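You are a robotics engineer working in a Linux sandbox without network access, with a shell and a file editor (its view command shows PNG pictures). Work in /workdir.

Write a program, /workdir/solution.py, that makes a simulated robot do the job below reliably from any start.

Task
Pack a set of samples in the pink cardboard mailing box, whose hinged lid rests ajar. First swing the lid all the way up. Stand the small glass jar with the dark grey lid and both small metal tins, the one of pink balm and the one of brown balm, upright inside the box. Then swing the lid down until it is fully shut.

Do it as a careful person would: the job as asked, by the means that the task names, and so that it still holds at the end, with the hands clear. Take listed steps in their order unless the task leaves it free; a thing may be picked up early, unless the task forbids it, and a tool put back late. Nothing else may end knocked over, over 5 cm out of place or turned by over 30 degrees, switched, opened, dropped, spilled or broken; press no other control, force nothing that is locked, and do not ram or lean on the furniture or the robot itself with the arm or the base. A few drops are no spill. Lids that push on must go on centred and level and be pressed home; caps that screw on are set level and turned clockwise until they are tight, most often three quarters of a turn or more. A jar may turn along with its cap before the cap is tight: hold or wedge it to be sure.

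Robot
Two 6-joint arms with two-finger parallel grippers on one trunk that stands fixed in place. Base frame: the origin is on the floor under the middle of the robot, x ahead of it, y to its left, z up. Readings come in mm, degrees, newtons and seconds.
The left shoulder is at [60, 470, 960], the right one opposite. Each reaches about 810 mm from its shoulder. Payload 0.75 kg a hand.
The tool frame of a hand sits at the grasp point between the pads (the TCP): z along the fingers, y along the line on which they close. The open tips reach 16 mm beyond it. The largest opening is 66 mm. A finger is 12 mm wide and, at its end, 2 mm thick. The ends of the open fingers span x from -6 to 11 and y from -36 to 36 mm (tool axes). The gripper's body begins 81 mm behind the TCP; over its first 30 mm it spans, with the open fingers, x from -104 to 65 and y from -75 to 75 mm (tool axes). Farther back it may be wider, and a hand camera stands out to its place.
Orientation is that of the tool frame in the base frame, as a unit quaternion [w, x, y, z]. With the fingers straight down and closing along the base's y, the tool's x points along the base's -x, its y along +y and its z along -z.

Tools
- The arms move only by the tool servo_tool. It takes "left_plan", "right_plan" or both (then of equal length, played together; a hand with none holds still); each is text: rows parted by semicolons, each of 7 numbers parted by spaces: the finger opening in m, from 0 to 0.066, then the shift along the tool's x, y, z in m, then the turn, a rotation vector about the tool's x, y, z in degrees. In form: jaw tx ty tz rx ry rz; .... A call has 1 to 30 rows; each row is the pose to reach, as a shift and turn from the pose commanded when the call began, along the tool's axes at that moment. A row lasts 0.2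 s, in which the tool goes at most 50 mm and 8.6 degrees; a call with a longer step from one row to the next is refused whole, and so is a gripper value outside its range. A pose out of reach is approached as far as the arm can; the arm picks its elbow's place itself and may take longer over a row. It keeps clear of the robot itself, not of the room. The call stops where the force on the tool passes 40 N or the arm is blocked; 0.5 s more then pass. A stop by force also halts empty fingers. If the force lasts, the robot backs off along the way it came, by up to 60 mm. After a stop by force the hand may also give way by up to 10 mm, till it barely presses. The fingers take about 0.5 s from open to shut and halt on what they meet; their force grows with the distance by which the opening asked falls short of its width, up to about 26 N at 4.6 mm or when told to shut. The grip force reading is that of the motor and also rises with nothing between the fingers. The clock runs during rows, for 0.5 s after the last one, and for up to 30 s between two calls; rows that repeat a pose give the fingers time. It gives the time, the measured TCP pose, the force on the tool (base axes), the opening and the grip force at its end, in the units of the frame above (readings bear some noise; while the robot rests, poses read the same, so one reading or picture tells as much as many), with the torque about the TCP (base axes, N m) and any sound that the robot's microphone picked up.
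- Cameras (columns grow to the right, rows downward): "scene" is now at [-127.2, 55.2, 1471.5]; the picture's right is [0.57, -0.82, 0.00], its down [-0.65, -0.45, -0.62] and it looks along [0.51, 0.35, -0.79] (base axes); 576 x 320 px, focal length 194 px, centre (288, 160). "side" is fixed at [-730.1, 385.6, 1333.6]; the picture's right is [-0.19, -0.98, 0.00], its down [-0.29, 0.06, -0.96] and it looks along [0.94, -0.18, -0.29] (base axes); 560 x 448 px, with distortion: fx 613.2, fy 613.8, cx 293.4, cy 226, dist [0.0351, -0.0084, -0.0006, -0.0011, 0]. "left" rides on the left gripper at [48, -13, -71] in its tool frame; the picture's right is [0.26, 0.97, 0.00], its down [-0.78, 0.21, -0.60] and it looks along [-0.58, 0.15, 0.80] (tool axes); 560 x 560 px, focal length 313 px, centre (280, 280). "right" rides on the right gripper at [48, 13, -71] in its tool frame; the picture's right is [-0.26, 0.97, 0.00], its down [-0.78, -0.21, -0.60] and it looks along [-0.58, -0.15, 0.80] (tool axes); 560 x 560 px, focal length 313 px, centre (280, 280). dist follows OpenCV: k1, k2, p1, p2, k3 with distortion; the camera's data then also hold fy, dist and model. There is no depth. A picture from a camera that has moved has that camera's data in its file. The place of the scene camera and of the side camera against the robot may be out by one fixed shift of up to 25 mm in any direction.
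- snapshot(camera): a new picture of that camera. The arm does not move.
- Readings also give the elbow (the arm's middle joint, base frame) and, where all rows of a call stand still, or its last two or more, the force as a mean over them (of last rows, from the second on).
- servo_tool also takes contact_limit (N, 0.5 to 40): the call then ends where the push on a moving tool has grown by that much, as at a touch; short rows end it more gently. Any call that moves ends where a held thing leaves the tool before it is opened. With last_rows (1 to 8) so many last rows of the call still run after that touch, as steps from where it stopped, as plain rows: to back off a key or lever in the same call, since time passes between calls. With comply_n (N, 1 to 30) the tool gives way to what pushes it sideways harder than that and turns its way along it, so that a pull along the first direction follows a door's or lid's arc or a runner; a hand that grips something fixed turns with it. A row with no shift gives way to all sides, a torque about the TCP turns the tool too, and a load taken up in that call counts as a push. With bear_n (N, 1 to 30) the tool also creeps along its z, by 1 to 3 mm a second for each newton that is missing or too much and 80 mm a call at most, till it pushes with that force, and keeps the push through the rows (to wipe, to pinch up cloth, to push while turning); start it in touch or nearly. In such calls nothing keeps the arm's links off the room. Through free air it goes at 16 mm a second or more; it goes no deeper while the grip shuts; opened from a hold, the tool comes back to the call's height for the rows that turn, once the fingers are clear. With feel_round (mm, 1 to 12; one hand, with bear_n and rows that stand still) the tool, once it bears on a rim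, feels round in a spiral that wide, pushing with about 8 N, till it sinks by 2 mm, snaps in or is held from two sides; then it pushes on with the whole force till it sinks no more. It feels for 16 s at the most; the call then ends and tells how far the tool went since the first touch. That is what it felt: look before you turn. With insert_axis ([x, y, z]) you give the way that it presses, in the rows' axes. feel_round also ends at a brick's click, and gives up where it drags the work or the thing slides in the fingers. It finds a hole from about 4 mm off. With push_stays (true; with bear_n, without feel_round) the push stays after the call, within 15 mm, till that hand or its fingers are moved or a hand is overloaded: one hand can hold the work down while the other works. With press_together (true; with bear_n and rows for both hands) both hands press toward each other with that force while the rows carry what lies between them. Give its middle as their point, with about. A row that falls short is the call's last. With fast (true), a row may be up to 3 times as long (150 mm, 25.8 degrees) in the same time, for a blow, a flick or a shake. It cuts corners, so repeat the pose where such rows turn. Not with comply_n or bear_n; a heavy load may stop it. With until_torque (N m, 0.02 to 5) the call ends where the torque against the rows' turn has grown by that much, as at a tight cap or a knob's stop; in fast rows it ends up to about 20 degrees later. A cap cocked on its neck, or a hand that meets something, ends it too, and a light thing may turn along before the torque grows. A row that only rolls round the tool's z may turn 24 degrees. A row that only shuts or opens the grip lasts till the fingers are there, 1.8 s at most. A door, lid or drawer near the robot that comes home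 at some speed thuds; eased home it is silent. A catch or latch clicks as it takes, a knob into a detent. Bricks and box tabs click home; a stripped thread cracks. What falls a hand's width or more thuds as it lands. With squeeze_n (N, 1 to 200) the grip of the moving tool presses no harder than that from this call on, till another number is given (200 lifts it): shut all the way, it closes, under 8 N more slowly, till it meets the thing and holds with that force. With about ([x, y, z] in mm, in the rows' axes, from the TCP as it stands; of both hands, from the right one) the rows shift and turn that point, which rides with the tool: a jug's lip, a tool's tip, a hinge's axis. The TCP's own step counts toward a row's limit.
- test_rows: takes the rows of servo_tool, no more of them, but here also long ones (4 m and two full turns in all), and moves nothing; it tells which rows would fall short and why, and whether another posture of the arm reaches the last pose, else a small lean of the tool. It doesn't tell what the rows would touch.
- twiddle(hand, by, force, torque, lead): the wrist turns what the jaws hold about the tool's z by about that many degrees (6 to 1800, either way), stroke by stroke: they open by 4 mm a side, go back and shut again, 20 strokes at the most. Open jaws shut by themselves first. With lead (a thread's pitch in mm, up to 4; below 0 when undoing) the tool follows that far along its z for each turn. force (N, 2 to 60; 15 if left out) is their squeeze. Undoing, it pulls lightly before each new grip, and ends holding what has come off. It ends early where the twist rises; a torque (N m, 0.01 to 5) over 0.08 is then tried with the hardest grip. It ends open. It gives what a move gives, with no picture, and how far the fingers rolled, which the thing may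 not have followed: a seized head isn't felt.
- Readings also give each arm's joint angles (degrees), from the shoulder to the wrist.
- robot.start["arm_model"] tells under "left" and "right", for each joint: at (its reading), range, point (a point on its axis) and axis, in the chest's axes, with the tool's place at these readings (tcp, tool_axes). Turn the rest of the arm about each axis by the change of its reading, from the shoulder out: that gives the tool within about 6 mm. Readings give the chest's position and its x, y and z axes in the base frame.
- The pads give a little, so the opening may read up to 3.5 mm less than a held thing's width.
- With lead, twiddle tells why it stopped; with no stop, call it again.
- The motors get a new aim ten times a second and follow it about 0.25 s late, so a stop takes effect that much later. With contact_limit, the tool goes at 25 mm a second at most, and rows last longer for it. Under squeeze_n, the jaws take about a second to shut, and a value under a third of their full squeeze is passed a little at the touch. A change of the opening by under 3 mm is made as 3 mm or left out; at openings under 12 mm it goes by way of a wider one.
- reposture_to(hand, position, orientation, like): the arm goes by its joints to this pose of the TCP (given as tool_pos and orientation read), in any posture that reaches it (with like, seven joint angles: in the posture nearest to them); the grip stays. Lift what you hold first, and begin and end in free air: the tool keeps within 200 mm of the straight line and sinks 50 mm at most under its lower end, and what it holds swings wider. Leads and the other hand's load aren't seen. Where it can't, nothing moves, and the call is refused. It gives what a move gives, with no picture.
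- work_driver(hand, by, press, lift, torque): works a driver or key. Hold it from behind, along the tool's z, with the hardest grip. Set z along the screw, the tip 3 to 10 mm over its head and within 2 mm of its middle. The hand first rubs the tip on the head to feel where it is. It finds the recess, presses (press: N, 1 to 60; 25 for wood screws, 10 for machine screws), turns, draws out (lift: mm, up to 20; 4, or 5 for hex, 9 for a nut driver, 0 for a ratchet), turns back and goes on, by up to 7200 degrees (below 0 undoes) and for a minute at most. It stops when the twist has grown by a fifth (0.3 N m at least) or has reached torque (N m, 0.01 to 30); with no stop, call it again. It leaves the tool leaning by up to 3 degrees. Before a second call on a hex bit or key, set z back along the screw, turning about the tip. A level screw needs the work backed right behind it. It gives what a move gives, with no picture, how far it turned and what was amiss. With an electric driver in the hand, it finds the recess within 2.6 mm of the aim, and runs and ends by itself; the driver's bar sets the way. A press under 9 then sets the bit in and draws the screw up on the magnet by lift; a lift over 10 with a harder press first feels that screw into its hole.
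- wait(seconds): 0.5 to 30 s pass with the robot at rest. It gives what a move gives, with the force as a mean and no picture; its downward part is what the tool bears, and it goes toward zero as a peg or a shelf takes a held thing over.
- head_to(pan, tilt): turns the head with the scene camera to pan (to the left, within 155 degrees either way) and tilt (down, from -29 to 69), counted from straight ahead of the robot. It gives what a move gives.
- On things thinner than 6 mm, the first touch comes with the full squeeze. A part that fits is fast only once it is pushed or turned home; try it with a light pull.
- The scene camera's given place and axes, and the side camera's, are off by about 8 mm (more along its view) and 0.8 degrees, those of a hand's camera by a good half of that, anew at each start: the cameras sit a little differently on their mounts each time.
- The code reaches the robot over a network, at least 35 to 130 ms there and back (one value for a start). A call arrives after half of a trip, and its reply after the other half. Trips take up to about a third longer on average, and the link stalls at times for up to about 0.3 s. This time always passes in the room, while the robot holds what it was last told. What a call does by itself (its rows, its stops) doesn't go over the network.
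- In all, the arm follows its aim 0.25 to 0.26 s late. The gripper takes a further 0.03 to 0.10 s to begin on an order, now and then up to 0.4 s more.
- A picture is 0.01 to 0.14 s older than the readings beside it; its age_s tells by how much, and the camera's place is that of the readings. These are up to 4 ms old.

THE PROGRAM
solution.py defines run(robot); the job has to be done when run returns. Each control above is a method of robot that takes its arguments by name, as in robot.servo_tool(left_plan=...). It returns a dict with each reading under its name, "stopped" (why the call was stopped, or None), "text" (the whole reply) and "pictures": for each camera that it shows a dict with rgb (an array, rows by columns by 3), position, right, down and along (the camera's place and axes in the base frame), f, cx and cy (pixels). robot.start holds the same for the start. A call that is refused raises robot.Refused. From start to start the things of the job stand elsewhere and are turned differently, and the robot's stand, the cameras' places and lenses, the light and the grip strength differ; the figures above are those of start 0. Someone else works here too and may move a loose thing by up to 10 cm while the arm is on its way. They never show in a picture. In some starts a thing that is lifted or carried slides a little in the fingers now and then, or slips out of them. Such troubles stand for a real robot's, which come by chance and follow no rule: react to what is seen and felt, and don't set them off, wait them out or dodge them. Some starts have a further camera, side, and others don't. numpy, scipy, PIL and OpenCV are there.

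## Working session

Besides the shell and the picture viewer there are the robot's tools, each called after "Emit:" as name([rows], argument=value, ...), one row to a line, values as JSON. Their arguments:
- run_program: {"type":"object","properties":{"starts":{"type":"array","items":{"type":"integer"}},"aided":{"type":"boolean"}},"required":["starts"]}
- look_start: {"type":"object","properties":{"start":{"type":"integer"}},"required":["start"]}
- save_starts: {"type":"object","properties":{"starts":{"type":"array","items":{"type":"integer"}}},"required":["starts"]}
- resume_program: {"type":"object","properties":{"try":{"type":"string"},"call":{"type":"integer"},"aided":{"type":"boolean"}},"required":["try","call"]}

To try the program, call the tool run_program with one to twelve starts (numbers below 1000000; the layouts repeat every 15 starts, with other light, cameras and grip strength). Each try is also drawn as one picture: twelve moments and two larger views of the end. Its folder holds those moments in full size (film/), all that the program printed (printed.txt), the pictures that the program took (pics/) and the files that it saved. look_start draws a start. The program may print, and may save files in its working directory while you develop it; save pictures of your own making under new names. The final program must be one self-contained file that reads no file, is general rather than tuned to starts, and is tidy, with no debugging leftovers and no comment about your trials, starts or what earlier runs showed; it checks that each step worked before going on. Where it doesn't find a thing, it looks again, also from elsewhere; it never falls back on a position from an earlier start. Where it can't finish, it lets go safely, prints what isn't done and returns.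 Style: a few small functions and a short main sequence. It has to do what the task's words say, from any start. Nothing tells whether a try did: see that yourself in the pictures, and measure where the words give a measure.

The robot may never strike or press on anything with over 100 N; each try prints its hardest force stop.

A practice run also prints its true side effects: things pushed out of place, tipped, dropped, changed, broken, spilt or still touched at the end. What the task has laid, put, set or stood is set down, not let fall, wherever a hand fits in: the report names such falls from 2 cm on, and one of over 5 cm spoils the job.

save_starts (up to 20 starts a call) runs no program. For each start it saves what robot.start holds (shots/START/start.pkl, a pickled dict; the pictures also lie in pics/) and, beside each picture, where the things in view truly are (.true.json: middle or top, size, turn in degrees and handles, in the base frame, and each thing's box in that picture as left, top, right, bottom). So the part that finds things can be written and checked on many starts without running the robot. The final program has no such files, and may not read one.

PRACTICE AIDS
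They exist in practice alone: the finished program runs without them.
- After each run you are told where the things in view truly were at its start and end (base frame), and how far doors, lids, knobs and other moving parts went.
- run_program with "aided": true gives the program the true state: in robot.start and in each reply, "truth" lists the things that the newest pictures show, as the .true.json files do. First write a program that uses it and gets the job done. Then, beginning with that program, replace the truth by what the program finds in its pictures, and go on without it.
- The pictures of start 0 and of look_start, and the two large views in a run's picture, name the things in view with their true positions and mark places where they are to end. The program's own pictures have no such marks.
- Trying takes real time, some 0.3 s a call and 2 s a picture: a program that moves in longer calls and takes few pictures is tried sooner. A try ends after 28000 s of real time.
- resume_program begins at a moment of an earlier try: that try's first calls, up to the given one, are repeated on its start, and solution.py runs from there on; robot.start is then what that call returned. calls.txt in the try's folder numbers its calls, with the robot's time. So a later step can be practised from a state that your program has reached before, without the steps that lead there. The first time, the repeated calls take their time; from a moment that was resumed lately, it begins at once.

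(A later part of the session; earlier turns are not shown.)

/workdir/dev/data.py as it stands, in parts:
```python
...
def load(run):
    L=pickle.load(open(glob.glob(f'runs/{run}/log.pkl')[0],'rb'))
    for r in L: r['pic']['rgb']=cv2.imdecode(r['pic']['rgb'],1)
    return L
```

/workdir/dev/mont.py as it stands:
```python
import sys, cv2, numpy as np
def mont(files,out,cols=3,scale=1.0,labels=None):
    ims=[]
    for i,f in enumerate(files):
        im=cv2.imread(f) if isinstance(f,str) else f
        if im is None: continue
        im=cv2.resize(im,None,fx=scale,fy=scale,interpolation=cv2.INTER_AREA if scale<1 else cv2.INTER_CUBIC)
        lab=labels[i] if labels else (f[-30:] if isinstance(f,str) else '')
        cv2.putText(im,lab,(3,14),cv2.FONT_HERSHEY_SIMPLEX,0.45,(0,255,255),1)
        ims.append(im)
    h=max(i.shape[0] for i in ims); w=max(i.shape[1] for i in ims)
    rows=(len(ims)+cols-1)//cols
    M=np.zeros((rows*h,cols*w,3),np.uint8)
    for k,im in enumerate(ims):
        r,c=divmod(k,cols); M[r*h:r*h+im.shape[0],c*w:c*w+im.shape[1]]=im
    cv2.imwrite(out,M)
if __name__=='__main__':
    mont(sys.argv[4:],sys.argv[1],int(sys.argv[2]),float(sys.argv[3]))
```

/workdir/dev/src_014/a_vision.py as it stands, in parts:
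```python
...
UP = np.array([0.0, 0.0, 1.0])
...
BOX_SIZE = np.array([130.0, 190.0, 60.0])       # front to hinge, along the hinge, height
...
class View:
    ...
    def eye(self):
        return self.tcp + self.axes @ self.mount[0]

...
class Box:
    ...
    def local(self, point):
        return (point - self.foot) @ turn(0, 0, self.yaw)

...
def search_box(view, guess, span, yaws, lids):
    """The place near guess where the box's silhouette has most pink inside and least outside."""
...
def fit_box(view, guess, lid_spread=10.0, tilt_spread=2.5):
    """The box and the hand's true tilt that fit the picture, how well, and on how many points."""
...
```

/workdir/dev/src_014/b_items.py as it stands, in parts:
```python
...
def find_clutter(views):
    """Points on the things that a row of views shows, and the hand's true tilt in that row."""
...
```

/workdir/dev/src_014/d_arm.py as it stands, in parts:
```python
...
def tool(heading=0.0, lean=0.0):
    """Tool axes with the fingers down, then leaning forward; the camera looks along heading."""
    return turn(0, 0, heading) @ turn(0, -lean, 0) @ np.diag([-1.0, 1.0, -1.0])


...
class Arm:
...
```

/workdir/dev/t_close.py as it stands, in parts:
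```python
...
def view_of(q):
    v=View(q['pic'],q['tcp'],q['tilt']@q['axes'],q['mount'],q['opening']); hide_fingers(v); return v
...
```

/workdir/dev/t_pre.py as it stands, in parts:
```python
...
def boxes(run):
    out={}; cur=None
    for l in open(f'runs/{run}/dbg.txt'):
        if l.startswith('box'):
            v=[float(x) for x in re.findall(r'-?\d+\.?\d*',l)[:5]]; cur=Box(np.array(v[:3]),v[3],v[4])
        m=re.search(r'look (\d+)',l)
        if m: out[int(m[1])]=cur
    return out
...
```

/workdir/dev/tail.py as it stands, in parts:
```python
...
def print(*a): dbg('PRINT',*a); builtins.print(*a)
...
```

```bash
cd /workdir; cat src/e_job.py; cat dev/tail.py
```

```text
# ---------------------------------------------------------------- room for the hand

GRIP_HEIGHT = 26.0                          # where the pads hold a sample, above its foot
PAD_MIDDLE = np.array([2.0, 0.0, 0.0])      # in the tool frame
SLIDE = 25.0                                # how far a sample may slide down and still be held
LOOK_Z = TABLE_Z + 255


@dataclass
class Scene:
    box: Box
    tops: dict              # the middle of the top of each sample that was seen standing
    clutter: np.ndarray

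    def obstacles(self, but):
        """Points that fill the space under all that stands about, save one sample."""
        points = np.vstack([self.clutter, self.box.surface(),
                            *(thing.rim(top) for thing, top in self.tops.items() if thing != but)])
        points = (points[:, None] - np.arange(0, 300, 10)[:, None] * UP).reshape(-1, 3)
        return points[points[:, 2] > TABLE_Z + 15]


def hand_gap(points, pose, jaw):
    """About how far the hand, and the space behind it, stays from the points."""
    x, y, z = ((points - pose[0]) @ pose[1]).T
    y, back = np.abs(y), 14.4 - z
    finger = [-back, jaw / 2 - y, 0.92 * (y - jaw / 2 - 2.2 - 0.43 * back), y - 75,
              x - 10 - 0.2 * back, 0.94 * (0.5 - 0.37 * back - x)]
    rail = [z + 81, y - 75, np.abs(x) - 35]
    camera = [z + 62, y - 28, x - 65, 32 - x]
    bracket = [z + 75 - 0.25 * x, y - 30, -104 - x, x]
    return min(np.max(part, 0).min() for part in (finger, rail, camera, bracket))


def sample_gap(points, thing, foot):
    """How far a sample standing on foot, and the space above it, stays from the points."""
    return np.maximum(np.linalg.norm((points - foot)[:, :2], axis=1) - thing.radius, foot[2] - points[:, 2]).min()


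def grip_pose(foot, axes, back=0.0):
    """The pose that holds a sample standing on foot, or that pose drawn back along the fingers."""
    return foot + GRIP_HEIGHT * UP - axes @ (PAD_MIDDLE + [0, 0, back]), axes


def choose_pose(arm, foot, leans, yaw, jaw, obstacles):
    """The axes with most room for the hand at a sample's place, with their lean and that room."""
    near = obstacles[np.linalg.norm((obstacles - foot)[:, :2], axis=1) < 260]
    outward, options = heading_of(foot - arm.shoulder), []
    for heading in yaw + np.arange(-180, 180, 15):
        for lean in leans:
            tcp, axes = grip_pose(foot, tool(heading, lean))
            if (abs(heading - outward) < 120 and angle_between(arm.axes, axes) < 160
                    and arm.reaches(tcp + 110 * UP, axes) and arm.reaches(tcp, axes)):
                room = hand_gap(near, (tcp, axes), jaw)
                cost = 0.2 * lean + 4 * (lean > 15) + 0.02 * abs(heading - yaw + 90)
                options.append((min(room, 22) - cost, axes, lean, room))
    return max(options, key=lambda option: option[0], default=(0, None, 0, -99))[1:]


def choose_place(arm, thing, feet, lean, yaw, obstacles):
    """The first of the feet with room to set the sample down, and the hand's axes; None if all are tight."""
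    for margin in (7, 2):
        for foot in feet:
            if sample_gap(obstacles, thing, foot) > margin:
                axes, _, room = choose_pose(arm, foot, [lean], yaw, release_opening(thing), obstacles)
                if room > margin / 2:
                    return foot, axes
    return None


def slots(box, thing):
    """Places along the middle of the box's floor, first those that leave room for the other samples."""
    best = (56,) if thing == JAR else (-4, -61)
    row = sorted(range(66, -67, -1), key=lambda y: min(abs(y - b) for b in best))
    return [box.point([x, y, WALL]) for x in (0, -12, 12) for y in row[:9] + row[9::3]]


def release_opening(thing):
    return min(2 * thing.radius + 16, OPEN)


def travel(arm, goal, obstacles, held=None):
    """Goes up, then across to above goal, as low as is clear for the hand and what it holds."""
    path = spread_poses([(arm.tcp, arm.axes), goal], 100)

    def clear(height):
        poses = [(np.r_[p[:2], height], axes) for p, axes in path]
        return all(hand_gap(obstacles, pose, OPEN) > 15 and
                   (not held or sample_gap(obstacles, held, pose[0] - (GRIP_HEIGHT + SLIDE) * UP) > 15) for pose in poses)

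    height = next((z for z in np.arange(goal[0][2], LOOK_Z, 8) if clear(z)), LOOK_Z)
    if arm.tcp[2] < height:
        arm.move((np.r_[arm.tcp[:2], height], arm.axes), speed=70)
    if held:
        check_grip(arm, held)
    arm.move((np.r_[goal[0][:2], height], goal[1]))


def go_high(arm, tcp, axes):
    """Rises clear of everything, nearer to the shoulder where the reach asks for it, and goes to a high pose."""
    if arm.tcp[2] < TABLE_Z + 170:
        arm.move((np.r_[arm.tcp[:2], TABLE_Z + 130], arm.axes),
                 (arm.within_reach(np.r_[arm.tcp[:2], TABLE_Z + 210], arm.axes), arm.axes))
    arm.move((arm.within_reach(tcp, axes), axes), speed=150)


def feel_down(arm, tcp, axes, depth, speed):
    """Lowers the hand from tcp in short steps until something bears it, and eases off."""
    for step in np.arange(5, depth + 1, 5):
        before = arm.tcp[2]
        arm.move((tcp - step * UP, axes), speed=speed, pressing=True)
        if arm.tcp[2] > before - 2.5:
            break
    arm.move((arm.tcp, arm.axes), pressing=True)


# ---------------------------------------------------------------- looking

def find_box(arm, guess):
    """Measures the box from its left side, looking from elsewhere until it shows."""
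    detours = [(-45, -20), (40, -35), (0, -170), (0, 170), (120, 0), (0, -330), (120, 200), (120, -200)]
    detour = (0, 0)
    for _ in range(12):
        go_high(arm, np.r_[guess.point([detour[0] - 10, detour[1] + 135, 0])[:2], LOOK_Z], tool(guess.yaw - 80, 20))
        view = arm.look()
        found = locate_box(view, guess)
        if found and np.linalg.norm(found[0].foot - guess.foot) < 35 and np.linalg.norm(detour) < 80:
            arm.tilt = found[1] @ arm.tilt
            return found[0], view.changed(axes=found[1] @ view.axes)
        if not (found or detours):
            break
        guess, detour = (found[0], (0, 0)) if found else (guess, detours.pop(0))
    raise Trouble("the box is not to be seen")


def recheck_box(view, box, span, tilt_spread):
    """The box as a close view shows it, which has to be within about span of where it was measured."""
    guess = search_box(view, box, span, box.yaw + np.array([-3, 0, 3]), [box.lid])
    seen, _, quality, count = fit_box(view, guess, 2, tilt_spread)
    dbg('recheck', box.local(seen.foot), '%.1f q%.2f n%d' % (seen.yaw - box.yaw, quality, count))  # DEV
    if quality < 0.55 or count < 25:
        raise Trouble("the box is not where it was")
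    return seen


def sweep(arm, start):
    """Views of the table from start on to the right, as far as the arm reaches."""
    views, axes = [], tool(-80, 20)
    for y in np.arange(start[1], start[1] - 900, -40):
        if arm.reaches(np.r_[start[0], y, LOOK_Z], axes):
            go_high(arm, np.r_[start[0], y, LOOK_Z], axes)
            views.append(arm.look())
    return views


def spot_samples(views, floor):
    """The top of each sample that the views show standing: of its sightings, the most central one."""
    tops = {}
    for thing in SAMPLES:
        seen = []
        for view in views:
            top = find_sample(view, thing, view.on_plane(np.array([280.0, 130.0]), floor + thing.height), 200)
            if top is not None:
                seen.append(view.on_plane(view.project(top), floor + thing.height))
        if seen:
            tops[thing] = min(seen, key=lambda top: np.linalg.norm(seen - top, axis=1).sum())
    return tops


def survey(arm, box, packed):
    """Finds the samples and what stands about them, along further lanes while one is missing."""
    tops, clutter = dict(packed), []
    for lane in ((-15, 20), (-50, 330), (110, 330)):
        views = sweep(arm, box.foot + [*lane, 0])
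        if len(views) > 2:
            points, tilt = find_clutter(views)
            tops = spot_samples([view.changed(axes=tilt @ view.axes) for view in views], box.foot[2]) | tops
            clutter.append(points)
        if len(tops) == len(SAMPLES):
            break
    points = np.vstack(clutter)
    own = (np.abs(box.local(points)[:, :2]) < BOX_SIZE[:2] / 2 + 20).all(1)
    for thing, top in tops.items():
        own |= (np.linalg.norm((points - top)[:, :2], axis=1) < thing.radius + 16) & (points[:, 2] < top[2] + 25)
    dbg('survey', {t.name[-10:]: p.round() for t, p in tops.items()}, len(points), Rotation.from_matrix(tilt).as_rotvec(degrees=True))  # DEV
    return Scene(box, tops, points[~own])


# ---------------------------------------------------------------- the samples' way into the box

def holds(arm, thing):
    return arm.jaw == 0 and 30 < arm.opening < 2 * thing.radius + 4


def check_grip(arm, thing):
    if not holds(arm, thing):
        raise Trouble(f"the {thing.name} is not in the fingers")


def pick(arm, thing, top, axes, obstacles):
    """Closes in on the sample, looking again at each step, and grips it. Returns where it stood."""
    top = np.r_[top[:2], TABLE_Z + thing.height]
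    travel(arm, grip_pose(top - thing.height * UP, axes, 140), obstacles)
    for back, span in ((140, 28), (68, 16), (24, 10)):
        arm.move(grip_pose(top - thing.height * UP, axes, back), speed=70)
        view = arm.look()
        seen = find_sample(view, thing, top, span, least=0.65)
        dbg('pick', back, None if seen is None else seen - top)  # DEV
        if seen is not None and np.linalg.norm((seen - top)[:2]) < 1.5 * span:
            top = seen
        elif back > 30 or not thing.has_colour(view, top):
            raise Trouble(f"the {thing.name} is not where it was")
    arm.move(grip_pose(top - thing.height * UP, axes), speed=40)
    arm.grip(0)
    check_grip(arm, thing)
    return np.r_[top[:2], arm.tcp[2] - GRIP_HEIGHT]


def set_down(arm, thing, foot, axes):
    """Lowers the held sample step by step until it is borne, lets go and lifts the hand off it."""
    tcp = grip_pose(foot, axes)[0]
    arm.move((tcp + SLIDE * UP, axes), speed=45, pressing=True)
    if arm.tcp[2] > tcp[2] + SLIDE + 12:
        raise Trouble(f"the {thing.name} met something on its way down")
    feel_down(arm, tcp + SLIDE * UP, axes, SLIDE + 20, 30)
    arm.grip(release_opening(thing))
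    arm.move((arm.tcp + 70 * UP, axes), speed=50)
    arm.jaw = OPEN


def aim_into_box(arm, thing, box, slot, axes, obstacles):
    """Carries the sample to where the camera has the whole box ahead, and measures the slot from there."""
    lean = math.degrees(math.acos(min(-axes[2, 2], 1)))
    end = np.sign(box.local(box.foot + axes[:, 0])[1])
    travel(arm, grip_pose(box.point([0, end * (56 + 1.5 * lean), WALL]), axes), obstacles, thing)
    view = arm.look()
    held = arm.tcp + axes @ PAD_MIDDLE + RING * (thing.radius + 2) - GRIP_HEIGHT * UP
    view.hide(np.vstack([held - SLIDE * UP, held + thing.height * UP]))
    return recheck_box(view, box, 24, 1).point(box.local(slot))


def fetch(arm, scene, thing, vacated):
    """Takes the sample into the box, or to a vacated place if it can only be gripped aslant."""
    box, obstacles, top = scene.box, scene.obstacles(but=thing), scene.tops[thing]
    axes, lean, room = choose_pose(arm, np.r_[top[:2], TABLE_Z], (0, 8, 15, 25, 35, 45), box.yaw, OPEN, obstacles)
    inside = lean <= 15 and choose_place(arm, thing, slots(box, thing), lean, box.yaw, obstacles)
    place = inside or choose_place(arm, thing, vacated, lean, box.yaw, obstacles)
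    dbg('plan', thing.name, 'lean', lean, 'room %.0f' % room, 'inside', bool(inside), place and box.local(place[0]))  # DEV
    if room < 0 or not place:
        raise Trouble(f"there is no room to move the {thing.name}")
    stood = pick(arm, thing, top, axes, obstacles)
    try:
        if inside:
            foot = aim_into_box(arm, thing, box, *place, obstacles)
            arm.move((np.r_[grip_pose(foot, place[1])[0][:2], arm.tcp[2]], place[1]), speed=80)
        else:
            foot = np.r_[place[0][:2], stood[2]]
            travel(arm, grip_pose(foot, place[1]), obstacles, thing)
        check_grip(arm, thing)
        set_down(arm, thing, foot, place[1])
    except Trouble:
        if holds(arm, thing):
            travel(arm, grip_pose(stood, axes), obstacles, thing)
            set_down(arm, thing, stood, axes)
        raise
    if inside:
        vacated.append(stood)


def recover(arm, trouble):
    """Draws the hand back the way the fingers point, and opens it."""
    print("Trying again:", trouble)
    if arm.opening > 25:
        arm.grip(OPEN)
    arm.move((arm.within_reach(arm.tcp + 50 * unit(UP - arm.axes[:, 2]), arm.axes), arm.axes), pressing=True)
    arm.grip(OPEN)


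def pack(arm, box):
    """Brings in one sample after the other until all are seen standing in the box."""
    vacated, failures = [], dict.fromkeys(SAMPLES, 0)
    for _ in range(12):
        box, view = find_box(arm, box)
        packed = {thing: top for thing, top in spot_samples([view], box.foot[2] + WALL).items() if box.holds(top)}
        dbg('packed', {t.name[-10:]: box.local(p).round() for t, p in packed.items()})  # DEV
        scene = survey(arm, box, packed) if len(packed) < len(SAMPLES) else Scene(box, packed, None)
        missing = [thing for thing in SAMPLES if thing not in scene.tops or not box.holds(scene.tops[thing])]
        if not missing:
            return box
        standing = [thing for thing in missing if thing in scene.tops and failures[thing] < 5]
        if not standing:
            break
        thing = min(standing, key=lambda t: failures[t] // 2)
        try:
            fetch(arm, scene, thing, vacated)
        except Trouble as trouble:
            failures[thing] += 1
            recover(arm, trouble)
    raise Trouble("not standing in the box: " + ", ".join(thing.name for thing in missing))


# ---------------------------------------------------------------- the lid

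def open_lid(arm, box):
    """Slips the shut fingertips under the lid and pushes it along its arc to the stop."""
    def fingertips(angle, radius):
        return box.on_arc(angle, radius) - 16 * axes[:, 2], axes

    below = max(box.lid - 20, 9)
    for aside in (0, 15, -15, 30, -30, 45, -45):
        axes = tool(box.yaw, 45) @ turn(aside, 0, 0)
        if arm.reaches(*fingertips(below + 12, 195)):
            break
    arm.move(fingertips(max(below, 40), 230), fingertips(below + 12, 195))
    box = recheck_box(arm.look().changed(axes=arm.axes), box, 48, 3)
    arm.jaw = 0
    arm.move(fingertips(below, 170), fingertips(below, 124), speed=50)
    arm.move(*(fingertips(a, 122) for a in np.linspace(below, LID_OPEN + 3, 24)), speed=70, pressing=True)
    arm.move(fingertips(110, 120), fingertips(90, 190))
    arm.grip(OPEN)


def shut_lid(arm, box):
    """Straddles the lid's edge, pulls the lid over with the far finger and presses it down."""
    axes = tool(box.yaw - 90)
    while not arm.reaches(box.point(HINGE + [80, 0, 160]), axes) and axes[2, 2] < -0.95:
        axes = turn(*box.point([0, -4, 0]) - box.foot) @ axes
    finger = axes @ [0, OPEN / 2, 16]

    def far_finger(angle):
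        tip = box.on_arc(angle, LID_SIZE[0]) - 24 * UP if angle > 90 else box.on_arc(angle, 118)
        return tip - finger, axes

    first = min(box.lid, LID_OPEN) + 14 * (box.lid < 100)
    above = far_finger(first)[0] + box.point([24, 0, 0]) - box.foot
    arm.move((np.r_[above[:2], box.foot[2] + 235], axes))
    arm.look()  # DEV
    arm.move((above, axes), speed=70)
    arm.move(*(far_finger(a) for a in np.linspace(first, 9, 24)), speed=70, pressing=True)
    feel_down(arm, *far_finger(9), 40, 6)
    arm.move((arm.tcp + 60 * UP, axes), speed=60)


def swing_lid(arm, box, swing, goal, tolerance):
    """Swings the lid until it is seen at the goal angle."""
    for _ in range(5):
        try:
            swing(arm, box)
        except Trouble as trouble:
            recover(arm, trouble)
        box, _ = find_box(arm, replace(box, lid=goal))
        if abs(box.lid - goal) < tolerance:
            return box
    raise Trouble(f"the lid stands at {box.lid:.0f} degrees")


def park(arm):
    """Takes an arm that isn't needed to a high place ahead of its shoulder."""
    rest = arm.shoulder + [220, 0, 130]
    arm.move((np.r_[rest[0], arm.tcp[1] - 60 * (arm.tcp[1] > rest[1] + 60), rest[2] - 10], arm.axes), (rest, tool()))


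def run(robot):
    arm = Arm(robot, "left")
    try:
        park(Arm(robot, "right"))
        arm.settle()
        box, _ = find_box(arm, rough_box(arm.look(), Box(np.r_[arm.tcp[:2], TABLE_Z], 0.0, 0.0)))
        box = swing_lid(arm, box, open_lid, LID_OPEN, 4)
        box = pack(arm, box)
        swing_lid(arm, box, shut_lid, 0.0, 1.5)
        print("Done")
    except Trouble as trouble:
        print("Not done:", trouble)


# ---- DEV TAIL
import pickle, time
np.set_printoptions(suppress=True, linewidth=200, precision=1)
LOG=[]; TRUE={}; LINES=[]
def dbg(*a): LINES.append(' '.join(str(x) for x in a))
class Spy:
    def __init__(s,r): s.r=r; s.start=r.start; s.Refused=r.Refused; s.n=0; s.seen={}; s.note(r.start)
    def note(s,rep):
        for t in rep.get('truth',[]):
            n=t['name']
            if n=='balm tin':
                c=np.array(t['centre']); old=[k for k in TRUE if k.startswith('tin')]; both=[u for u in rep['truth'] if u['name']==n]
                if len(both)==2: n='tin%d'%both.index(t)
                else: n=min(old,key=lambda k:np.linalg.norm(TRUE[k][0]-c)) if len(old)==2 else None
                if n and len(both)<2 and np.linalg.norm(TRUE[n][0]-c)>60: n='one'
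                if n is None: continue
            elif n=='pink mailer lid': TRUE['lid']=t['now']; continue
            elif n=='lid' or 'centre' not in t or sum(u['name']==n for u in rep['truth'])>1: continue
            v=(np.array(t['centre']),t.get('yaw'),t.get('tilt') or 0)
            if n not in TRUE or np.abs(TRUE[n][0]-v[0]).max()>1.5 or abs(TRUE[n][2]-v[2])>3: dbg('      TRUE',n,*v); TRUE[n]=v
    def __getattr__(s,name):
        def call(**k):
            rep=getattr(s.r,name)(**k); s.n+=1; s.note(rep)
            if rep['stopped'] or 'heard' in rep['text']: dbg('   !! call',s.n,name,rep['stopped'],[l for l in rep['text'].split('\n') if 'heard' in l])
            if 'out of reach' in rep['text']: dbg('   !! call',s.n,[l[50:] for l in rep['text'].split('\n') if 'out of reach' in l])
            s.last=rep; return rep
        return call
_move,_look=Arm.move,Arm.look
def move(s,*p,**k):
    try: _move(s,*p,**k)
    finally: dbg('   #%d %s to'%(s.robot.n,s.hand[0]),p[-1][0],'h%.0f'%heading_of(np.cross(p[-1][1][:,1],UP)),'err',s.tcp-p[-1][0],'%.1f'%angle_between(s.axes,p[-1][1]),'w',s.opening,'lid',TRUE.get('lid'))
def look(s):
    v=_look(s); rep=s.robot.last; pic=dict(rep['pictures'][s.hand]); pic['rgb']=cv2.imencode('.png',pic['rgb'])[1]
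    LOG.append(dict(n=s.robot.n,hand=s.hand,pic=pic,tcp=s.tcp,axes=s.axes,tilt=s.tilt,mount=s.mount,opening=s.opening,truth=rep.get('truth'),true=dict(TRUE))); dbg('   #%d look %d'%(s.robot.n,len(LOG)-1)); return v
Arm.move,Arm.look=move,look
_run=run
import builtins
def print(*a): dbg('PRINT',*a); builtins.print(*a)
def run(robot):
    try: _run(Spy(robot))
    finally:
        pickle.dump(LOG,open('log.pkl','wb')); open('dbg.txt','w').write('\n'.join(LINES)+'\n')
```

```bash
cd /workdir; cat dev/t_pre2.py dev/t_smoke.py dev/t_fake.py dev/d.sh dev/ed.py; cat dev/show.py | head -40; ls; ls runs 2>/dev/null | head -50; ls tries 2>/dev/null
```

```text
from t_pre import *
ims=[]
for a in sys.argv[1:]:
    run,idx=a.split(':'); L=load(run); B=boxes(run)
    for i in map(int,idx.split(',')):
        q=L[i]; v=view_of(dict(q,tilt=np.eye(3)))
        b,tilt,qu,n=fit_box(v,search_box(v,B[i],48,B[i].yaw+np.array([-3,0,3]),[B[i].lid]),2,3.0)
        print(run,i,B[i].local(b.foot),'yaw %.1f lid %.1f q%.2f n%d'%(b.yaw-B[i].yaw,b.lid,qu,n),Rotation.from_matrix(tilt).as_rotvec(degrees=True)[:2])
        im=cv2.cvtColor(q['pic']['rgb'],cv2.COLOR_RGB2BGR); im[v.clear<.5]//=2
        uv,_,sh=b.outline(v.changed(axes=tilt@v.axes)); draw(im,uv[sh]); ims.append(im[:360]); ims.append(cv2.cvtColor(np.uint8(np.clip(v.pink*1000+30,0,255)),cv2.COLOR_GRAY2BGR)[:360])
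mont(ims,'dev/m1.png',4,0.6)
import pickle,runpy
g=runpy.run_path('solution.py')
class R: start={}; Refused=Exception
s=g['Spy'](R)
for q in pickle.load(open('runs/008_start7/log.pkl','rb')): s.note(q)
print(len(g['LINES']), g['LINES'][-3:])
"""dry run of the lid moves on an ideal arm"""
from t_close import *
dbg=lambda *a:None
for st in (0,2,3,4):
    start=pickle.load(open(f'shots/{st}/start.pkl','rb'))
    class R: Refused=Exception
    R.start=start; arm=Arm(R,'left'); J=[]
    def play(commands):
        for c in commands:
            arm.joints=arm.inverse(*c,arm.joints); J.append(arm.joints)
        arm.command=commands[-1]; arm.tcp,arm.axes=commands[-1]
    arm.play=play; arm.lag[:]=0; arm.LAG=arm.LAG*0
    class V:
        def changed(s,**k): return s
    arm.look=V; sys.modules["t_close"].recheck_box=lambda v,b,*a:b
    for foot in ({0:[(400,330),(400,430),(450,230)],2:[(450,330),(550,330)],3:[(350,330),(340,320)],4:[(350,380),(340,390),(350,470),(370,450)]}[st]):
        box=Box(np.r_[foot,750.],0.,29.3)
        try:
            go_high(arm,np.r_[box.point([-10,135,0])[:2],LOOK_Z],tool(-80,20)); J.clear(); open_lid(arm,box); A=np.array(J); ax=arm.axes[:,2]
            go_high(arm,np.r_[box.point([-10,135,0])[:2],LOOK_Z],tool(-80,20)); shut_lid(arm,replace(box,lid=130)); B=np.array(J)
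            print(foot,ax,A.min(0).round(),A.max(0).round(),'step',np.abs(np.diff(B,axis=0)).max(0).round())
        except Trouble as e: print(foot,e)
#!/bin/sh
# d.sh run [grep pattern]: compact log
grep -v "look\|1005\.* *\] h-[78]" runs/$1/dbg.txt | sed 's/  */ /g; s/\[ /[/g; s/array//g' | grep -E "${2:-.}" | cut -c1-${3:-130}
class Ed:
    def __init__(s,p): s.p=p; s.s=open(p).read()
    def __enter__(s): return s
    def __exit__(s,*a):
        if a[0] is None: open(s.p,'w').write(s.s)
    def rep(s,a,b,new):
        i=s.s.index(a); j=s.s.index(b,i); s.s=s.s[:i]+new+s.s[j:]
    def sub(s,a,b):
        assert a in s.s,a; s.s=s.s.replace(a,b)
from data import *
L=load(sys.argv[1]); idx=[int(a) for a in sys.argv[4:]] or range(len(L))
mont([cv2.cvtColor(L[i]['pic']['rgb'],cv2.COLOR_RGB2BGR) for i in idx],'dev/m1.png',int(sys.argv[2]),float(sys.argv[3]),['%d %s %s'%(i,L[i]['hand'][0],L[i]['tcp'].round()) for i in idx])
__pycache__
build.sh
dev
pics
runs
shots
solution.py
src
start0
002_start1
003_start1
004_start1
005_start3
005_start5
006_start7
006_start9
007_start1
007_start2
007_start3
007_start7
008_start1
008_start7
010_start0
010_start2
011_start3
011_start4
012_start4
013_start3
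013_start4
013_start5
014_start11
014_start12
014_start13
014_start14
014_start19
014_start6
014_start8
014_start9
```

```bash
cd /workdir; cat dev/t_pre.py; cat dev/t_close.py | head -40; cat dev/data.py; for r in runs/013* runs/014*; do echo $r; grep -B2 -m1 recheck $r/dbg.txt | cut -c1-150; done
```

```text
from t_close import *
import re
np.set_printoptions(precision=1)
ims=[]
def boxes(run):
    out={}; cur=None
    for l in open(f'runs/{run}/dbg.txt'):
        if l.startswith('box'):
            v=[float(x) for x in re.findall(r'-?\d+\.?\d*',l)[:5]]; cur=Box(np.array(v[:3]),v[3],v[4])
        m=re.search(r'look (\d+)',l)
        if m: out[int(m[1])]=cur
    return out
if __name__=='__main__':
  for a in sys.argv[1:]:
    run,idx=a.split(':'); L=load(run); B=boxes(run)
    for i in map(int,idx.split(',')):
        q=L[i]; v=view_of(q); b,tilt,qu,n=fit_box(v,search_box(v,B[i],24,[B[i].yaw],[B[i].lid]),1,1.0)
        print(run,i,q['tcp'],B[i].local(b.foot),'yaw %.1f q%.2f n%d'%(b.yaw-B[i].yaw,qu,n),Rotation.from_matrix(tilt).as_rotvec(degrees=True)[:2])
        im=cv2.cvtColor(q['pic']['rgb'],cv2.COLOR_RGB2BGR); im[v.clear<.5]//=2
        uv,_,sh=b.outline(v.changed(axes=tilt@v.axes)); draw(im,uv[sh]); ims.append(im)
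  mont(ims,'dev/m1.png',4,0.55)
from data import *
src=open('solution.py').read(); exec(src[:src.index('# ---- DEV TAIL')]); dbg=print
np.set_printoptions(precision=2)
def view_of(q):
    v=View(q['pic'],q['tcp'],q['tilt']@q['axes'],q['mount'],q['opening']); hide_fingers(v); return v
if __name__=='__main__':
  L=load('008_start7'); ims=[]
  for i,th in((15,JAR),(16,JAR),(31,PINK_TIN),(45,PINK_TIN),(46,PINK_TIN),(79,BROWN_TIN)):
    q=L[i]; v=view_of(q); c=min((t['centre'] for t in q['truth'] if t['name'] in('sample jar','balm tin')),key=lambda c:np.linalg.norm(c-q['tcp'])); c=np.r_[c[:2],750+th.height]
    print(i,find_sample(v,th,c,10))
    x,qu,n=fit_face(v,th,c); print(i,x-c,qu,n,th.has_colour(v,x),[np.median(sample(h,v.project(x+DISC*th.face))) for h in(v.red,v.yellow)])
    im=cv2.cvtColor(q['pic']['rgb'],cv2.COLOR_RGB2BGR); draw(im,v.project(x+RING*th.face)); ims.append(im[110:350,180:420])
  mont(ims,'dev/m1.png',6,1.1)
import pickle,sys,cv2,os,glob,numpy as np
sys.path[:0]=['dev','src']
from mont import mont
np.set_printoptions(suppress=True,linewidth=200,precision=1)
from scipy.spatial.transform import Rotation
def quat_R(q): return Rotation.from_quat([q[1],q[2],q[3],q[0]]).as_matrix()
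NOM={'left':(np.array([47.96,-12.64,-70.5]),Rotation.from_matrix([[.2558,-.7761,-.5764],[.9667,.2054,.1524],[0,-.5962,.8028]]).as_matrix()),
     'right':(np.array([48.05,12.72,-70.37]),Rotation.from_matrix([[-.2567,-.7758,-.5764],[.9665,-.206,-.1531],[0,-.5964,.8027]]).as_matrix())}
def tool_of(pic,h):
    C=np.stack([pic['right'],pic['down'],pic['along']],1); R=Rotation.from_matrix(C@NOM[h][1].T).as_matrix(); return pic['position']-R@NOM[h][0],R
def draw(im,uv,col=(0,255,0)):
    for u in uv:
        if (abs(u)<2000).all(): cv2.circle(im,tuple(np.round(u*8).astype(int)),8,col,-1,cv2.LINE_AA,3)
def load(run):
    L=pickle.load(open(glob.glob(f'runs/{run}/log.pkl')[0],'rb'))
    for r in L: r['pic']['rgb']=cv2.imdecode(r['pic']['rgb'],1)
    return L
runs/013_start3
   #6 l to [215.4 326.9 892.1] h10 err [-0.   0.   0.5] 0.2 w 65.9 lid 29.3
   #7 look 2
recheck [ 20.5 -12.6   8.1] -0.2 q0.80 n98
runs/013_start4
   #6 l to [217.1 378.7 891.5] h20 err [-1.  -2.2 -0.2] 0.3 w 66.0 lid 29.3
   #7 look 2
recheck [11.6 -9.3  3.8] -0.3 q0.88 n81
runs/013_start5
   #6 l to [272.6 329.9 893. ] h1 err [-0.4 -1.8  0.5] 0.5 w 65.9 lid 29.3
   #7 look 2
recheck [-4.1 -7.  -1. ] -1.5 q0.81 n89
runs/014_start11
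   #6 l to [270.4 331.8 897. ] h9 err [-0.5 -1.   1.8] 0.4 w 66.0 lid 29.3
   #7 look 2
recheck [-15.6   7.4  11.4] -0.8 q0.53 n109
runs/014_start12
   #6 l to [263.1 327.6 894.5] h8 err [ 0.6 -2.1  1.3] 0.5 w 66.0 lid 29.3
   #7 look 2
recheck [23.9 14.1  4.3] 3.1 q0.83 n113
runs/014_start13
   #6 l to [263.5 330.6 894.9] h7 err [-0.8 -1.1  0.4] 0.6 w 65.9 lid 29.3
   #7 look 2
recheck [13.6  3.2 -1.4] 2.3 q0.80 n121
runs/014_start14
   #6 l to [270.8 331.6 898.7] h-1 err [-0.3  0.1  1.1] 0.3 w 65.9 lid 29.3
   #7 look 2
recheck [-0.3 10.2 -7.3] 1.6 q0.80 n86
runs/014_start19
   #6 l to [215.4 376.9 890.9] h20 err [-1.3 -1.1 -0.8] 0.5 w 66.0 lid 29.3
   #7 look 2
recheck [13.9 -8.9  5. ] -0.4 q0.88 n81
runs/014_start6
   #6 l to [262.4 341.8 893.4] h6 err [-0.2 -1.1  0. ] 0.3 w 66.1 lid 29.3
   #7 look 2
recheck [ 12.6 -16.6   0.3] 0.8 q0.77 n106
runs/014_start8
   #6 l to [267.2 334.1 892.2] h-0 err [-1.2 -1.   1.1] 0.4 w 66.0 lid 29.3
   #7 look 2
recheck [  1.1 -22.1   4. ] -2.2 q0.82 n101
runs/014_start9
   #6 l to [323.7 327.  898.6] h1 err [-1.  -0.3  0.3] 0.5 w 66.0 lid 29.3
   #7 look 2
recheck [-2.3  8.3 -4.7] 0.6 q0.81 n109
```

```bash
cd /workdir; python dev/t_pre2.py 013_start3:2 013_start4:2 014_start11:2 014_start12:2 014_start9:2 014_start8:2; dev/d.sh 014_start11 'box|recheck|#[0-9] |#1[0-9] |TRUE pink' 170 | head -40
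```

```text
013_start3 2 [ 20.8 -10.8  10. ] yaw -0.7 lid 30.0 q0.87 n98 [-0.3  3.2]
013_start4 2 [11.6 -9.3  3.8] yaw -0.3 lid 29.2 q0.88 n81 [-1.9 -0. ]
014_start11 2 [-15.8   7.6  12. ] yaw -0.9 lid 22.5 q0.53 n109 [-1.5 -6.7]
014_start12 2 [23.9 14.1  4.3] yaw 3.2 lid 29.5 q0.83 n113 [-4.   0.8]
014_start9 2 [-2.3  8.3 -4.7] yaw 0.6 lid 29.3 q0.82 n109 [ 1.7 -1.8]
014_start8 2 [  1.1 -22.1   4.1] yaw -2.3 lid 29.3 q0.82 n101 [ 0.1 -0.3]
 TRUE pink mailer [400. 330. 780.] -90.0 0
 #1 r to [280.2 -469.9 1090.1] h0 err [-1. -0.3 6.3] 1.5 w 66.0 lid 29.3
 #4 l to [405.8 435.8 1005. ] h-90 err [1.4 0.6 -0.5] 0.3 w 66.0 lid 29.3
box [398.4 332.4 754.2] -1.6 28.8 q0.92 n119 [3.2 2.6 0. ] ['11:0.82:2342', '29:0.92:2421', '68:0.49:1996', '103:0.16:1312', '140:0.18:968']
 #6 l to [270.4 331.8 897. ] h9 err [-0.5 -1. 1.8] 0.4 w 66.0 lid 29.3
recheck [-15.6 7.4 11.4] -0.8 q0.53 n109
PRINT Trying again: the box is not where it was
 #9 l to [251. 324.5 944.5] h9 err [-1.6 1.3 0.1] 0.2 w 66.0 lid 29.3
box [396.3 331.6 753.4] -1.8 29.8 q0.96 n119 [-0.2 0.6 0. ] ['-17:0.76:1717', '30:0.96:1915', '72:0.33:1587', '97:0.35:1042', '140:0.30:877']
 #13 l to [269.2 331.4 898.6] h9 err [-0.9 -2.3 -0.1] 0.7 w 66.0 lid 29.3
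recheck [-10.1 5.1 2.8] 0.9 q0.63 n103
 #15 l to [318.2 334.1 850.2] h9 err [2.1 -2.1 1.9] 0.7 w 0.0 lid 29.3
 #16 l to [523.6 330.8 918.4] h9 err [-1.1 2.3 -3.6] 0.7 w 0.0 lid 128.0
 #17 l to [440.4 332.2 1019.2] h9 err [-1.5 1. -3.4] 0.7 w 0.0 lid 128.1
box [393.6 330.4 751.2] -1.2 129.4 q0.96 n142 [-0.2 1. 0. ] ['6:0.71:1591', '37:0.55:1543', '62:0.54:1644', '116:0.65:2488', '129:0.95:2651']
box [393. 330.4 750.9] -1.2 129.4 q0.97 n143 [0.1 0.1 0. ] ['7:0.72:1550', '34:0.62:1549', '62:0.57:1619', '129:0.96:2667', '129:0.96:2667']
recheck [-0. -1.8 -4.9] -0.0 q0.96 n68
box [392.8 329.8 751.4] -1.2 129.2 q0.98 n144 [-0.3 -0.2 0. ] ['8:0.74:1272', '45:0.63:1261', '61:0.59:1307', '129:0.98:2406', '129:0.98:2408']
recheck [6. 0.6 -0.4] 0.8 q0.98 n57
box [392.7 329.8 751.7] -1.3 129.4 q0.98 n145 [0.1 0.1 0. ] ['7:0.72:1270', '33:0.62:1250', '62:0.58:1307', '129:0.98:2398', '129:0.98:2398']
recheck [0.8 -1.8 -2.8] -0.1 q0.84 n77
box [393.5 329.8 751.1] -1.2 129.0 q0.99 n145 [0. -0.2 0. ] ['8:0.73:1245', '33:0.57:1206', '61:0.55:1231', '121:0.73:2234', '129:0.99:2353']
box [392.1 326.9 753.4] -1.4 1.5 q0.97 n116 [-0.5 0.5 0. ] ['1:0.93:1878', '1:0.97:1873', '68:0.52:1705', '96:0.50:1180', '107:0.51:1115']
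```

View /workdir/dev/m1.png

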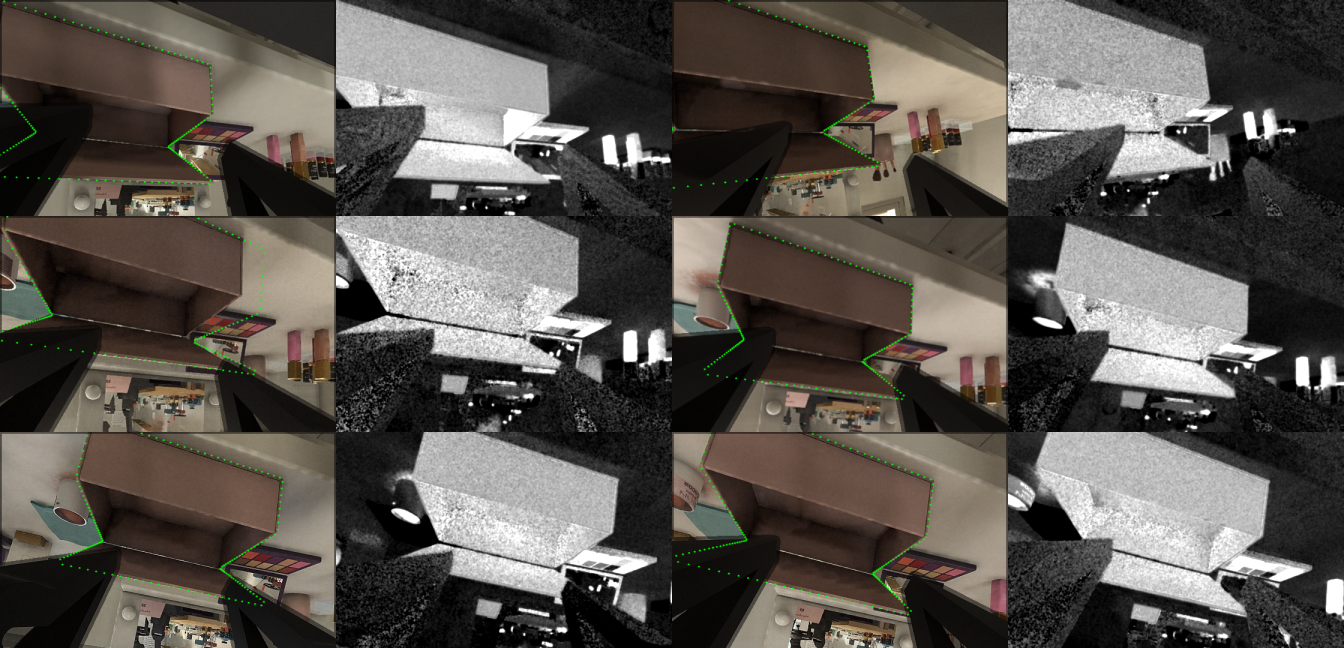

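```bash
cd /workdir; cat > dev/t_pre3.py <<'E'
from t_pre import *
import time
for run,i in [(r,2) for r in '013_start3 013_start4 013_start5 014_start11 014_start12 014_start13 014_start14 014_start19 014_start6 014_start8 014_start9'.split()]+[('014_start11',4)]:
    L=load(run); B=boxes(run); q=L[i]; v=view_of(dict(q,tilt=np.eye(3))); box=B[i]; t=time.time()
    fits=[fit_box(v,search_box(v,replace(box,foot=box.foot+dz*UP),48,box.yaw+np.array([-3,0,3]),[box.lid]),2,3.0) for dz in (-14,-7,0,7,14)]
    print(run,i,' | '.join('%s y%.0f t%.0f q%.2f'%(box.local(b.foot).round().astype(int),b.yaw-box.yaw,Rotation.from_matrix(tl).as_rotvec(degrees=True)[1],qu) for b,tl,qu,n in fits),'%.1fs'%(time.time()-t))
E
python dev/t_pre3.py
```

```text
013_start3 2 [-33  29 -15] y-0 t1 q0.19 | [ 27 -27  -3] y3 t5 q0.51 | [ 21 -11  10] y-1 t3 q0.87 | [ 21 -11  11] y-1 t3 q0.85 | [ 21 -11  11] y-1 t3 q0.87 0.3s
013_start4 2 [ 33   5 -23] y4 t1 q0.39 | [ 17   1 -10] y0 t2 q0.59 | [12 -9  4] y-0 t-0 q0.88 | [ 11 -10   5] y-0 t-0 q0.85 | [ 10 -10   6] y-1 t-0 q0.85 0.3s
013_start5 2 [-4 -7 -1] y-2 t-1 q0.82 | [-4 -7 -1] y-2 t-1 q0.83 | [-4 -7 -1] y-2 t-1 q0.81 | [-4 -7 -1] y-2 t-1 q0.82 | [-32 -17   7] y-3 t1 q0.49 0.3s
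014_start11 2 [ -8  -2 -12] y3 t-2 q0.82 | [ -8  -2 -12] y3 t-2 q0.82 | [-16   8  12] y-1 t-7 q0.53 | [-20  13  17] y-1 t-7 q0.45 | [-47  21  20] y4 t-0 q0.40 0.3s
014_start12 2 [45  6 -9] y3 t-1 q0.46 | [24 14  4] y3 t1 q0.83 | [24 14  4] y3 t1 q0.83 | [24 14  4] y3 t1 q0.83 | [24 14  5] y3 t1 q0.83 0.3s
014_start13 2 [13  3 -2] y2 t1 q0.80 | [13  3 -2] y2 t1 q0.81 | [14  3 -1] y2 t0 q0.80 | [14  3 -1] y2 t0 q0.79 | [11  7 14] y2 t-3 q0.51 0.3s
014_start14 2 [ 0 10 -8] y2 t-2 q0.80 | [ 0 10 -7] y2 t-2 q0.80 | [ 0 10 -7] y2 t-2 q0.80 | [-19  13   6] y4 t-0 q0.43 | [-19  24  15] y2 t-3 q0.42 0.3s
014_start19 2 [ 35 -25 -14] y-4 t-1 q0.44 | [14 -9  5] y-0 t0 q0.88 | [14 -9  5] y-0 t-0 q0.88 | [14 -9  6] y-0 t-0 q0.88 | [10 -6  7] y-2 t0 q0.73 0.3s
014_start6 2 [ 12 -17   0] y1 t-1 q0.77 | [ 13 -17   0] y1 t-1 q0.76 | [ 13 -17   0] y1 t-1 q0.76 | [  9 -20   6] y1 t-2 q0.71 | [ 4 -8 12] y0 t-2 q0.49 0.3s
014_start8 2 [ 14 -43 -12] y-1 t0 q0.36 | [  1 -22   4] y-2 t-0 q0.83 | [  1 -22   4] y-2 t-0 q0.82 | [  1 -22   4] y-2 t-0 q0.82 | [-12 -18  13] y0 t1 q0.58 0.3s
014_start9 2 [-2  8 -5] y1 t-2 q0.81 | [-2  8 -5] y1 t-2 q0.81 | [-2  8 -5] y1 t-2 q0.82 | [-13   9   3] y2 t-1 q0.52 | [-28  18  13] y3 t1 q0.52 0.3s
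014_start11 4 [ -6  -1 -11] y3 t-1 q0.85 | [-41  10 -11] y4 t0 q0.49 | [-10   5   2] y1 t-4 q0.62 | [-16   9  16] y-1 t-8 q0.42 | [-34  12  25] y-2 t-8 q0.45 0.3s
```

```bash
cd /workdir; cat dev/t_plan.py; python - <<'E'
import pickle,numpy as np
s=pickle.load(open('shots/0/start.pkl','rb'))
print(s['arm_model']['left']['range'], s['arm_model']['left']['at'])
E
dev/d.sh 014_start12 'plan|survey|PRINT|TRUE|^box|packed' 170 | head -50
```

```text
from data import *
import time
src=open('solution.py').read(); exec(src[:src.index('# ---- DEV TAIL')]); dbg=print
class R: pass
for run,st in(('007_start7',7),('007_start1',1),('007_start3',3),('007_start2',2)):
    r=R(); r.start=pickle.load(open(f'shots/{st}/start.pkl','rb')); A=Arm(r,'left'); A.axes=tool(-80,20)
    L=load(run); V=[]
    for q in L:
        v=View(q['pic'],q['tcp'],q['axes'],L[-1]['mount'],q['opening']); hide_fingers(v); V.append(v)
    T=L[-1]['true']; t=time.time()
    g=locate_box(V[1],rough_box(V[0],Box(np.r_[V[0].tcp[:2],750],0.,30.))); box,tilt=locate_box(V[5],replace(g[0],lid=130)); print(T['pink mailer'],time.time()-t)
    sweep=lambda arm,s:[v.changed(axes=tilt@v.axes) for v in V[9:]]
    sc=survey(A,box,{})
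    for th in SAMPLES:
        t=time.time(); ob=sc.obstacles(th); ax,lean,room=choose_pose(A,np.r_[sc.tops[th][:2],750],(0,8,15,25,35,45),box.yaw,OPEN,ob)
        slots=[box.point([x,y,WALL]) for y in range(66,-67,-3) for x in (0,-10,10)]
        pl=choose_place(A,th,slots,lean,box.yaw,ob)
        print('  ',th.name,'h %.0f'%(heading_of(ax[:,1])-90),'lean',lean,'room %.0f'%room,pl and (box.local(pl[0]),round(heading_of(pl[1][:,1])-90)),len(ob),'%.1fs'%(time.time()-t))
        if pl: sc.tops[th]=pl[0]+th.height*UP
[[-175.0, 175.0], [-104.0, 70.0], [0.0, 0.0], [2.0, 178.0], [-175.0, 175.0], [-105.0, 126.0], [-175.0, 175.0]] [12.91, -19.88, 0.0, 91.14, -0.07, 109.19, 12.82]
 TRUE sample jar [360. 110. 774.] -90.0 0
 TRUE tin0 [342. 4. 771.] -95.0 0
 TRUE tin1 [470. 191. 771.] 101.0 0
 TRUE airbrush air slider [504. 17. 864.] None 0
 TRUE airbrush [471. 25. 814.] -120.0 0
 TRUE glass cleaner spray trigger [430. -253. 975.] None 0
 TRUE air hose [471. -89. 763.] None 0
 TRUE airbrush holder [480. 20. 767.] -120.0 0
 TRUE airbrush compressor power switch [596. -111. 898.] None 0
 TRUE glass cleaner spray [430. -290. 885.] -90.0 0
 TRUE airbrush compressor vent valve [643. -150. 939.] None 0
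 TRUE pink mailer [400. 330. 780.] -90.0 0
 TRUE card reader [480. -460. 761.] -78.0 0
 TRUE eye shadow palette lid [556. 546. 805.] None 0
 TRUE eye shadow palette [500. 540. 756.] -84.0 0
 TRUE bulb mirror power switch [666. 619. 800.] None 0
 TRUE bulb mirror [740. 470. 985.] -90.0 0
box [390.5 325.3 750. ] -2.9 29.5 q0.90 n123 [0.4 -1.3 0. ] ['-25:0.75:1722', '30:0.90:1897', '63:0.53:1676', '79:0.41:1011', '130:0.41:576']
 TRUE microfibre cloth [585. 167. 753.] None 0
 TRUE pink mailer [402. 330. 785.] -90.0 4
 TRUE pink mailer [400. 330. 780.] -90.0 0
box [387.2 325.8 747.8] -2.3 131.1 q0.95 n140 [-0. 1.1 0. ] ['8:0.78:1734', '33:0.69:1669', '64:0.64:1764', '131:0.92:3055', '131:0.95:3056']
box [386.6 326. 747.7] -2.4 131.7 q0.97 n145 [-0. 0.1 0. ] ['8:0.80:1704', '32:0.68:1645', '65:0.62:1743', '131:0.96:3033', '132:0.97:3034']
packed {}
 TRUE spray test board [698. 10. 816.] -90.0 2
 TRUE airbrush compressor [670. -150. 840.] -90.0 0
survey {'glass jar': ([357., 119., 799.]), ' pink balm': ([342., 13., 790.]), 'brown balm': ([466., 196., 790.])} 878 [-1.9 0. 4.1]
plan glass jar lean 8 room 21 inside True [0. 56. 3.]
 TRUE slotted board holder [700. 10. 761.] -90.0 0
 TRUE sample jar [359. 108. 898.] -91.0 0
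 TRUE sample jar [391. 389. 901.] -105.0 3
 TRUE sample jar [395. 386. 901.] -104.0 3
 TRUE sample jar [395. 388. 798.] -105.0 3
 TRUE sample jar [395. 388. 795.] -105.0 3
 TRUE sample jar [395. 388. 790.] -104.0 3
 TRUE sample jar [395. 388. 785.] -104.0 3
 TRUE sample jar [395. 388. 780.] -104.0 3
 TRUE sample jar [394. 387. 778.] -105.0 3
 TRUE sample jar [395. 389. 777.] -103.0 0
 TRUE sample jar [393. 390. 777.] -103.0 0
 TRUE pink mailer [398. 331. 780.] -89.0 0
box [385.4 326.6 748.5] -1.7 131.5 q0.92 n142 [-0.2 -0.4 0. ] ['9:0.77:1456', '32:0.69:1387', '65:0.62:1471', '131:0.92:2855', '132:0.92:2855']
packed {'glass jar': ([-3., 61., 54.])}
survey {' pink balm': ([344., 12., 791.]), 'brown balm': ([468., 196., 791.]), 'glass jar': ([384., 388., 803.])} 790 [-2. 0. 4.3]
plan tin of pink balm lean 0 room 27 inside True [0. -4. 3.]
 TRUE tin0 [355. 57. 771.] -90.0 0
PRINT Trying again: the tin of pink balm is not where it was
box [385.6 326.4 748.6] -1.5 131.0 q0.96 n143 [0. -0. 0.] ['8:0.78:1452', '31:0.72:1399', '65:0.64:1493', '131:0.96:2832', '131:0.96:2830']
packed {'glass jar': ([-3., 61., 54.])}
survey {' pink balm': ([354., 59., 791.]), 'brown balm': ([468., 194., 791.]), 'glass jar': ([384., 388., 803.])} 790 [-2.3 0. 3.9]
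```

```bash
cd /workdir; cat > dev/t_room.py <<'E'
from t_pre import *
import t_close
run='014_start12'; L=load(run)
idx=[i for i,q in enumerate(L) if q['hand']=='left']
print([(i,L[i]['tcp'].round().astype(int).tolist()) for i in range(3,22)])
class R: pass
r=R(); r.start=pickle.load(open('shots/12/start.pkl','rb')); A=Arm(r,'left'); A.axes=tool(-80,20)
V=[view_of(L[i]) for i in range(6,22) if abs(L[i]['tcp'][2]-1005)<8 and L[i]['tcp'][1]<360]
pts,tilt=find_clutter(V); box=Box(np.array([398.,334,750]),0.,130.)
own=(np.abs(box.local(pts)[:,:2])<BOX_SIZE[:2]/2+25).all(1)
for top in ([357,119,799],[342,13,790],[466,196,790]): own|=(np.linalg.norm((pts-top)[:,:2],axis=1)<42)&(pts[:,2]<top[2]+25)
pickle.dump(pts[~own],open('dev/clutter12.pkl','wb'))
import matplotlib; matplotlib.use('Agg'); import matplotlib.pyplot as plt
P=pts[~own]; P=P[P[:,2]>765]; plt.figure(figsize=(7,6)); plt.scatter(P[:,0],P[:,1],c=P[:,2],s=6,vmin=760,vmax=950); plt.colorbar(); plt.axis('equal'); plt.grid(); plt.savefig('dev/m1.png')
E
python dev/t_room.py
```

```text
[(3, [386, 463, 1002]), (4, [381, 463, 1004]), (5, [371, 348, 1007]), (6, [372, 307, 1003]), (7, [372, 265, 1006]), (8, [372, 226, 1006]), (9, [371, 187, 1005]), (10, [372, 146, 1005]), (11, [371, 106, 1003]), (12, [372, 65, 1005]), (13, [371, 26, 1004]), (14, [371, -14, 1005]), (15, [353, 136, 914]), (16, [358, 133, 839]), (17, [361, 125, 794]), (18, [391, 389, 902]), (19, [383, 463, 1007]), (20, [372, 347, 1007]), (21, [370, 306, 1005])]Traceback (most recent call last):
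  File "/workdir/dev/t_room.py", line 13, in <module>
    import matplotlib; matplotlib.use('Agg'); import matplotlib.pyplot as plt
    ^^^^^^^^^^^^^^^^^
ModuleNotFoundError: No module named 'matplotlib'
```

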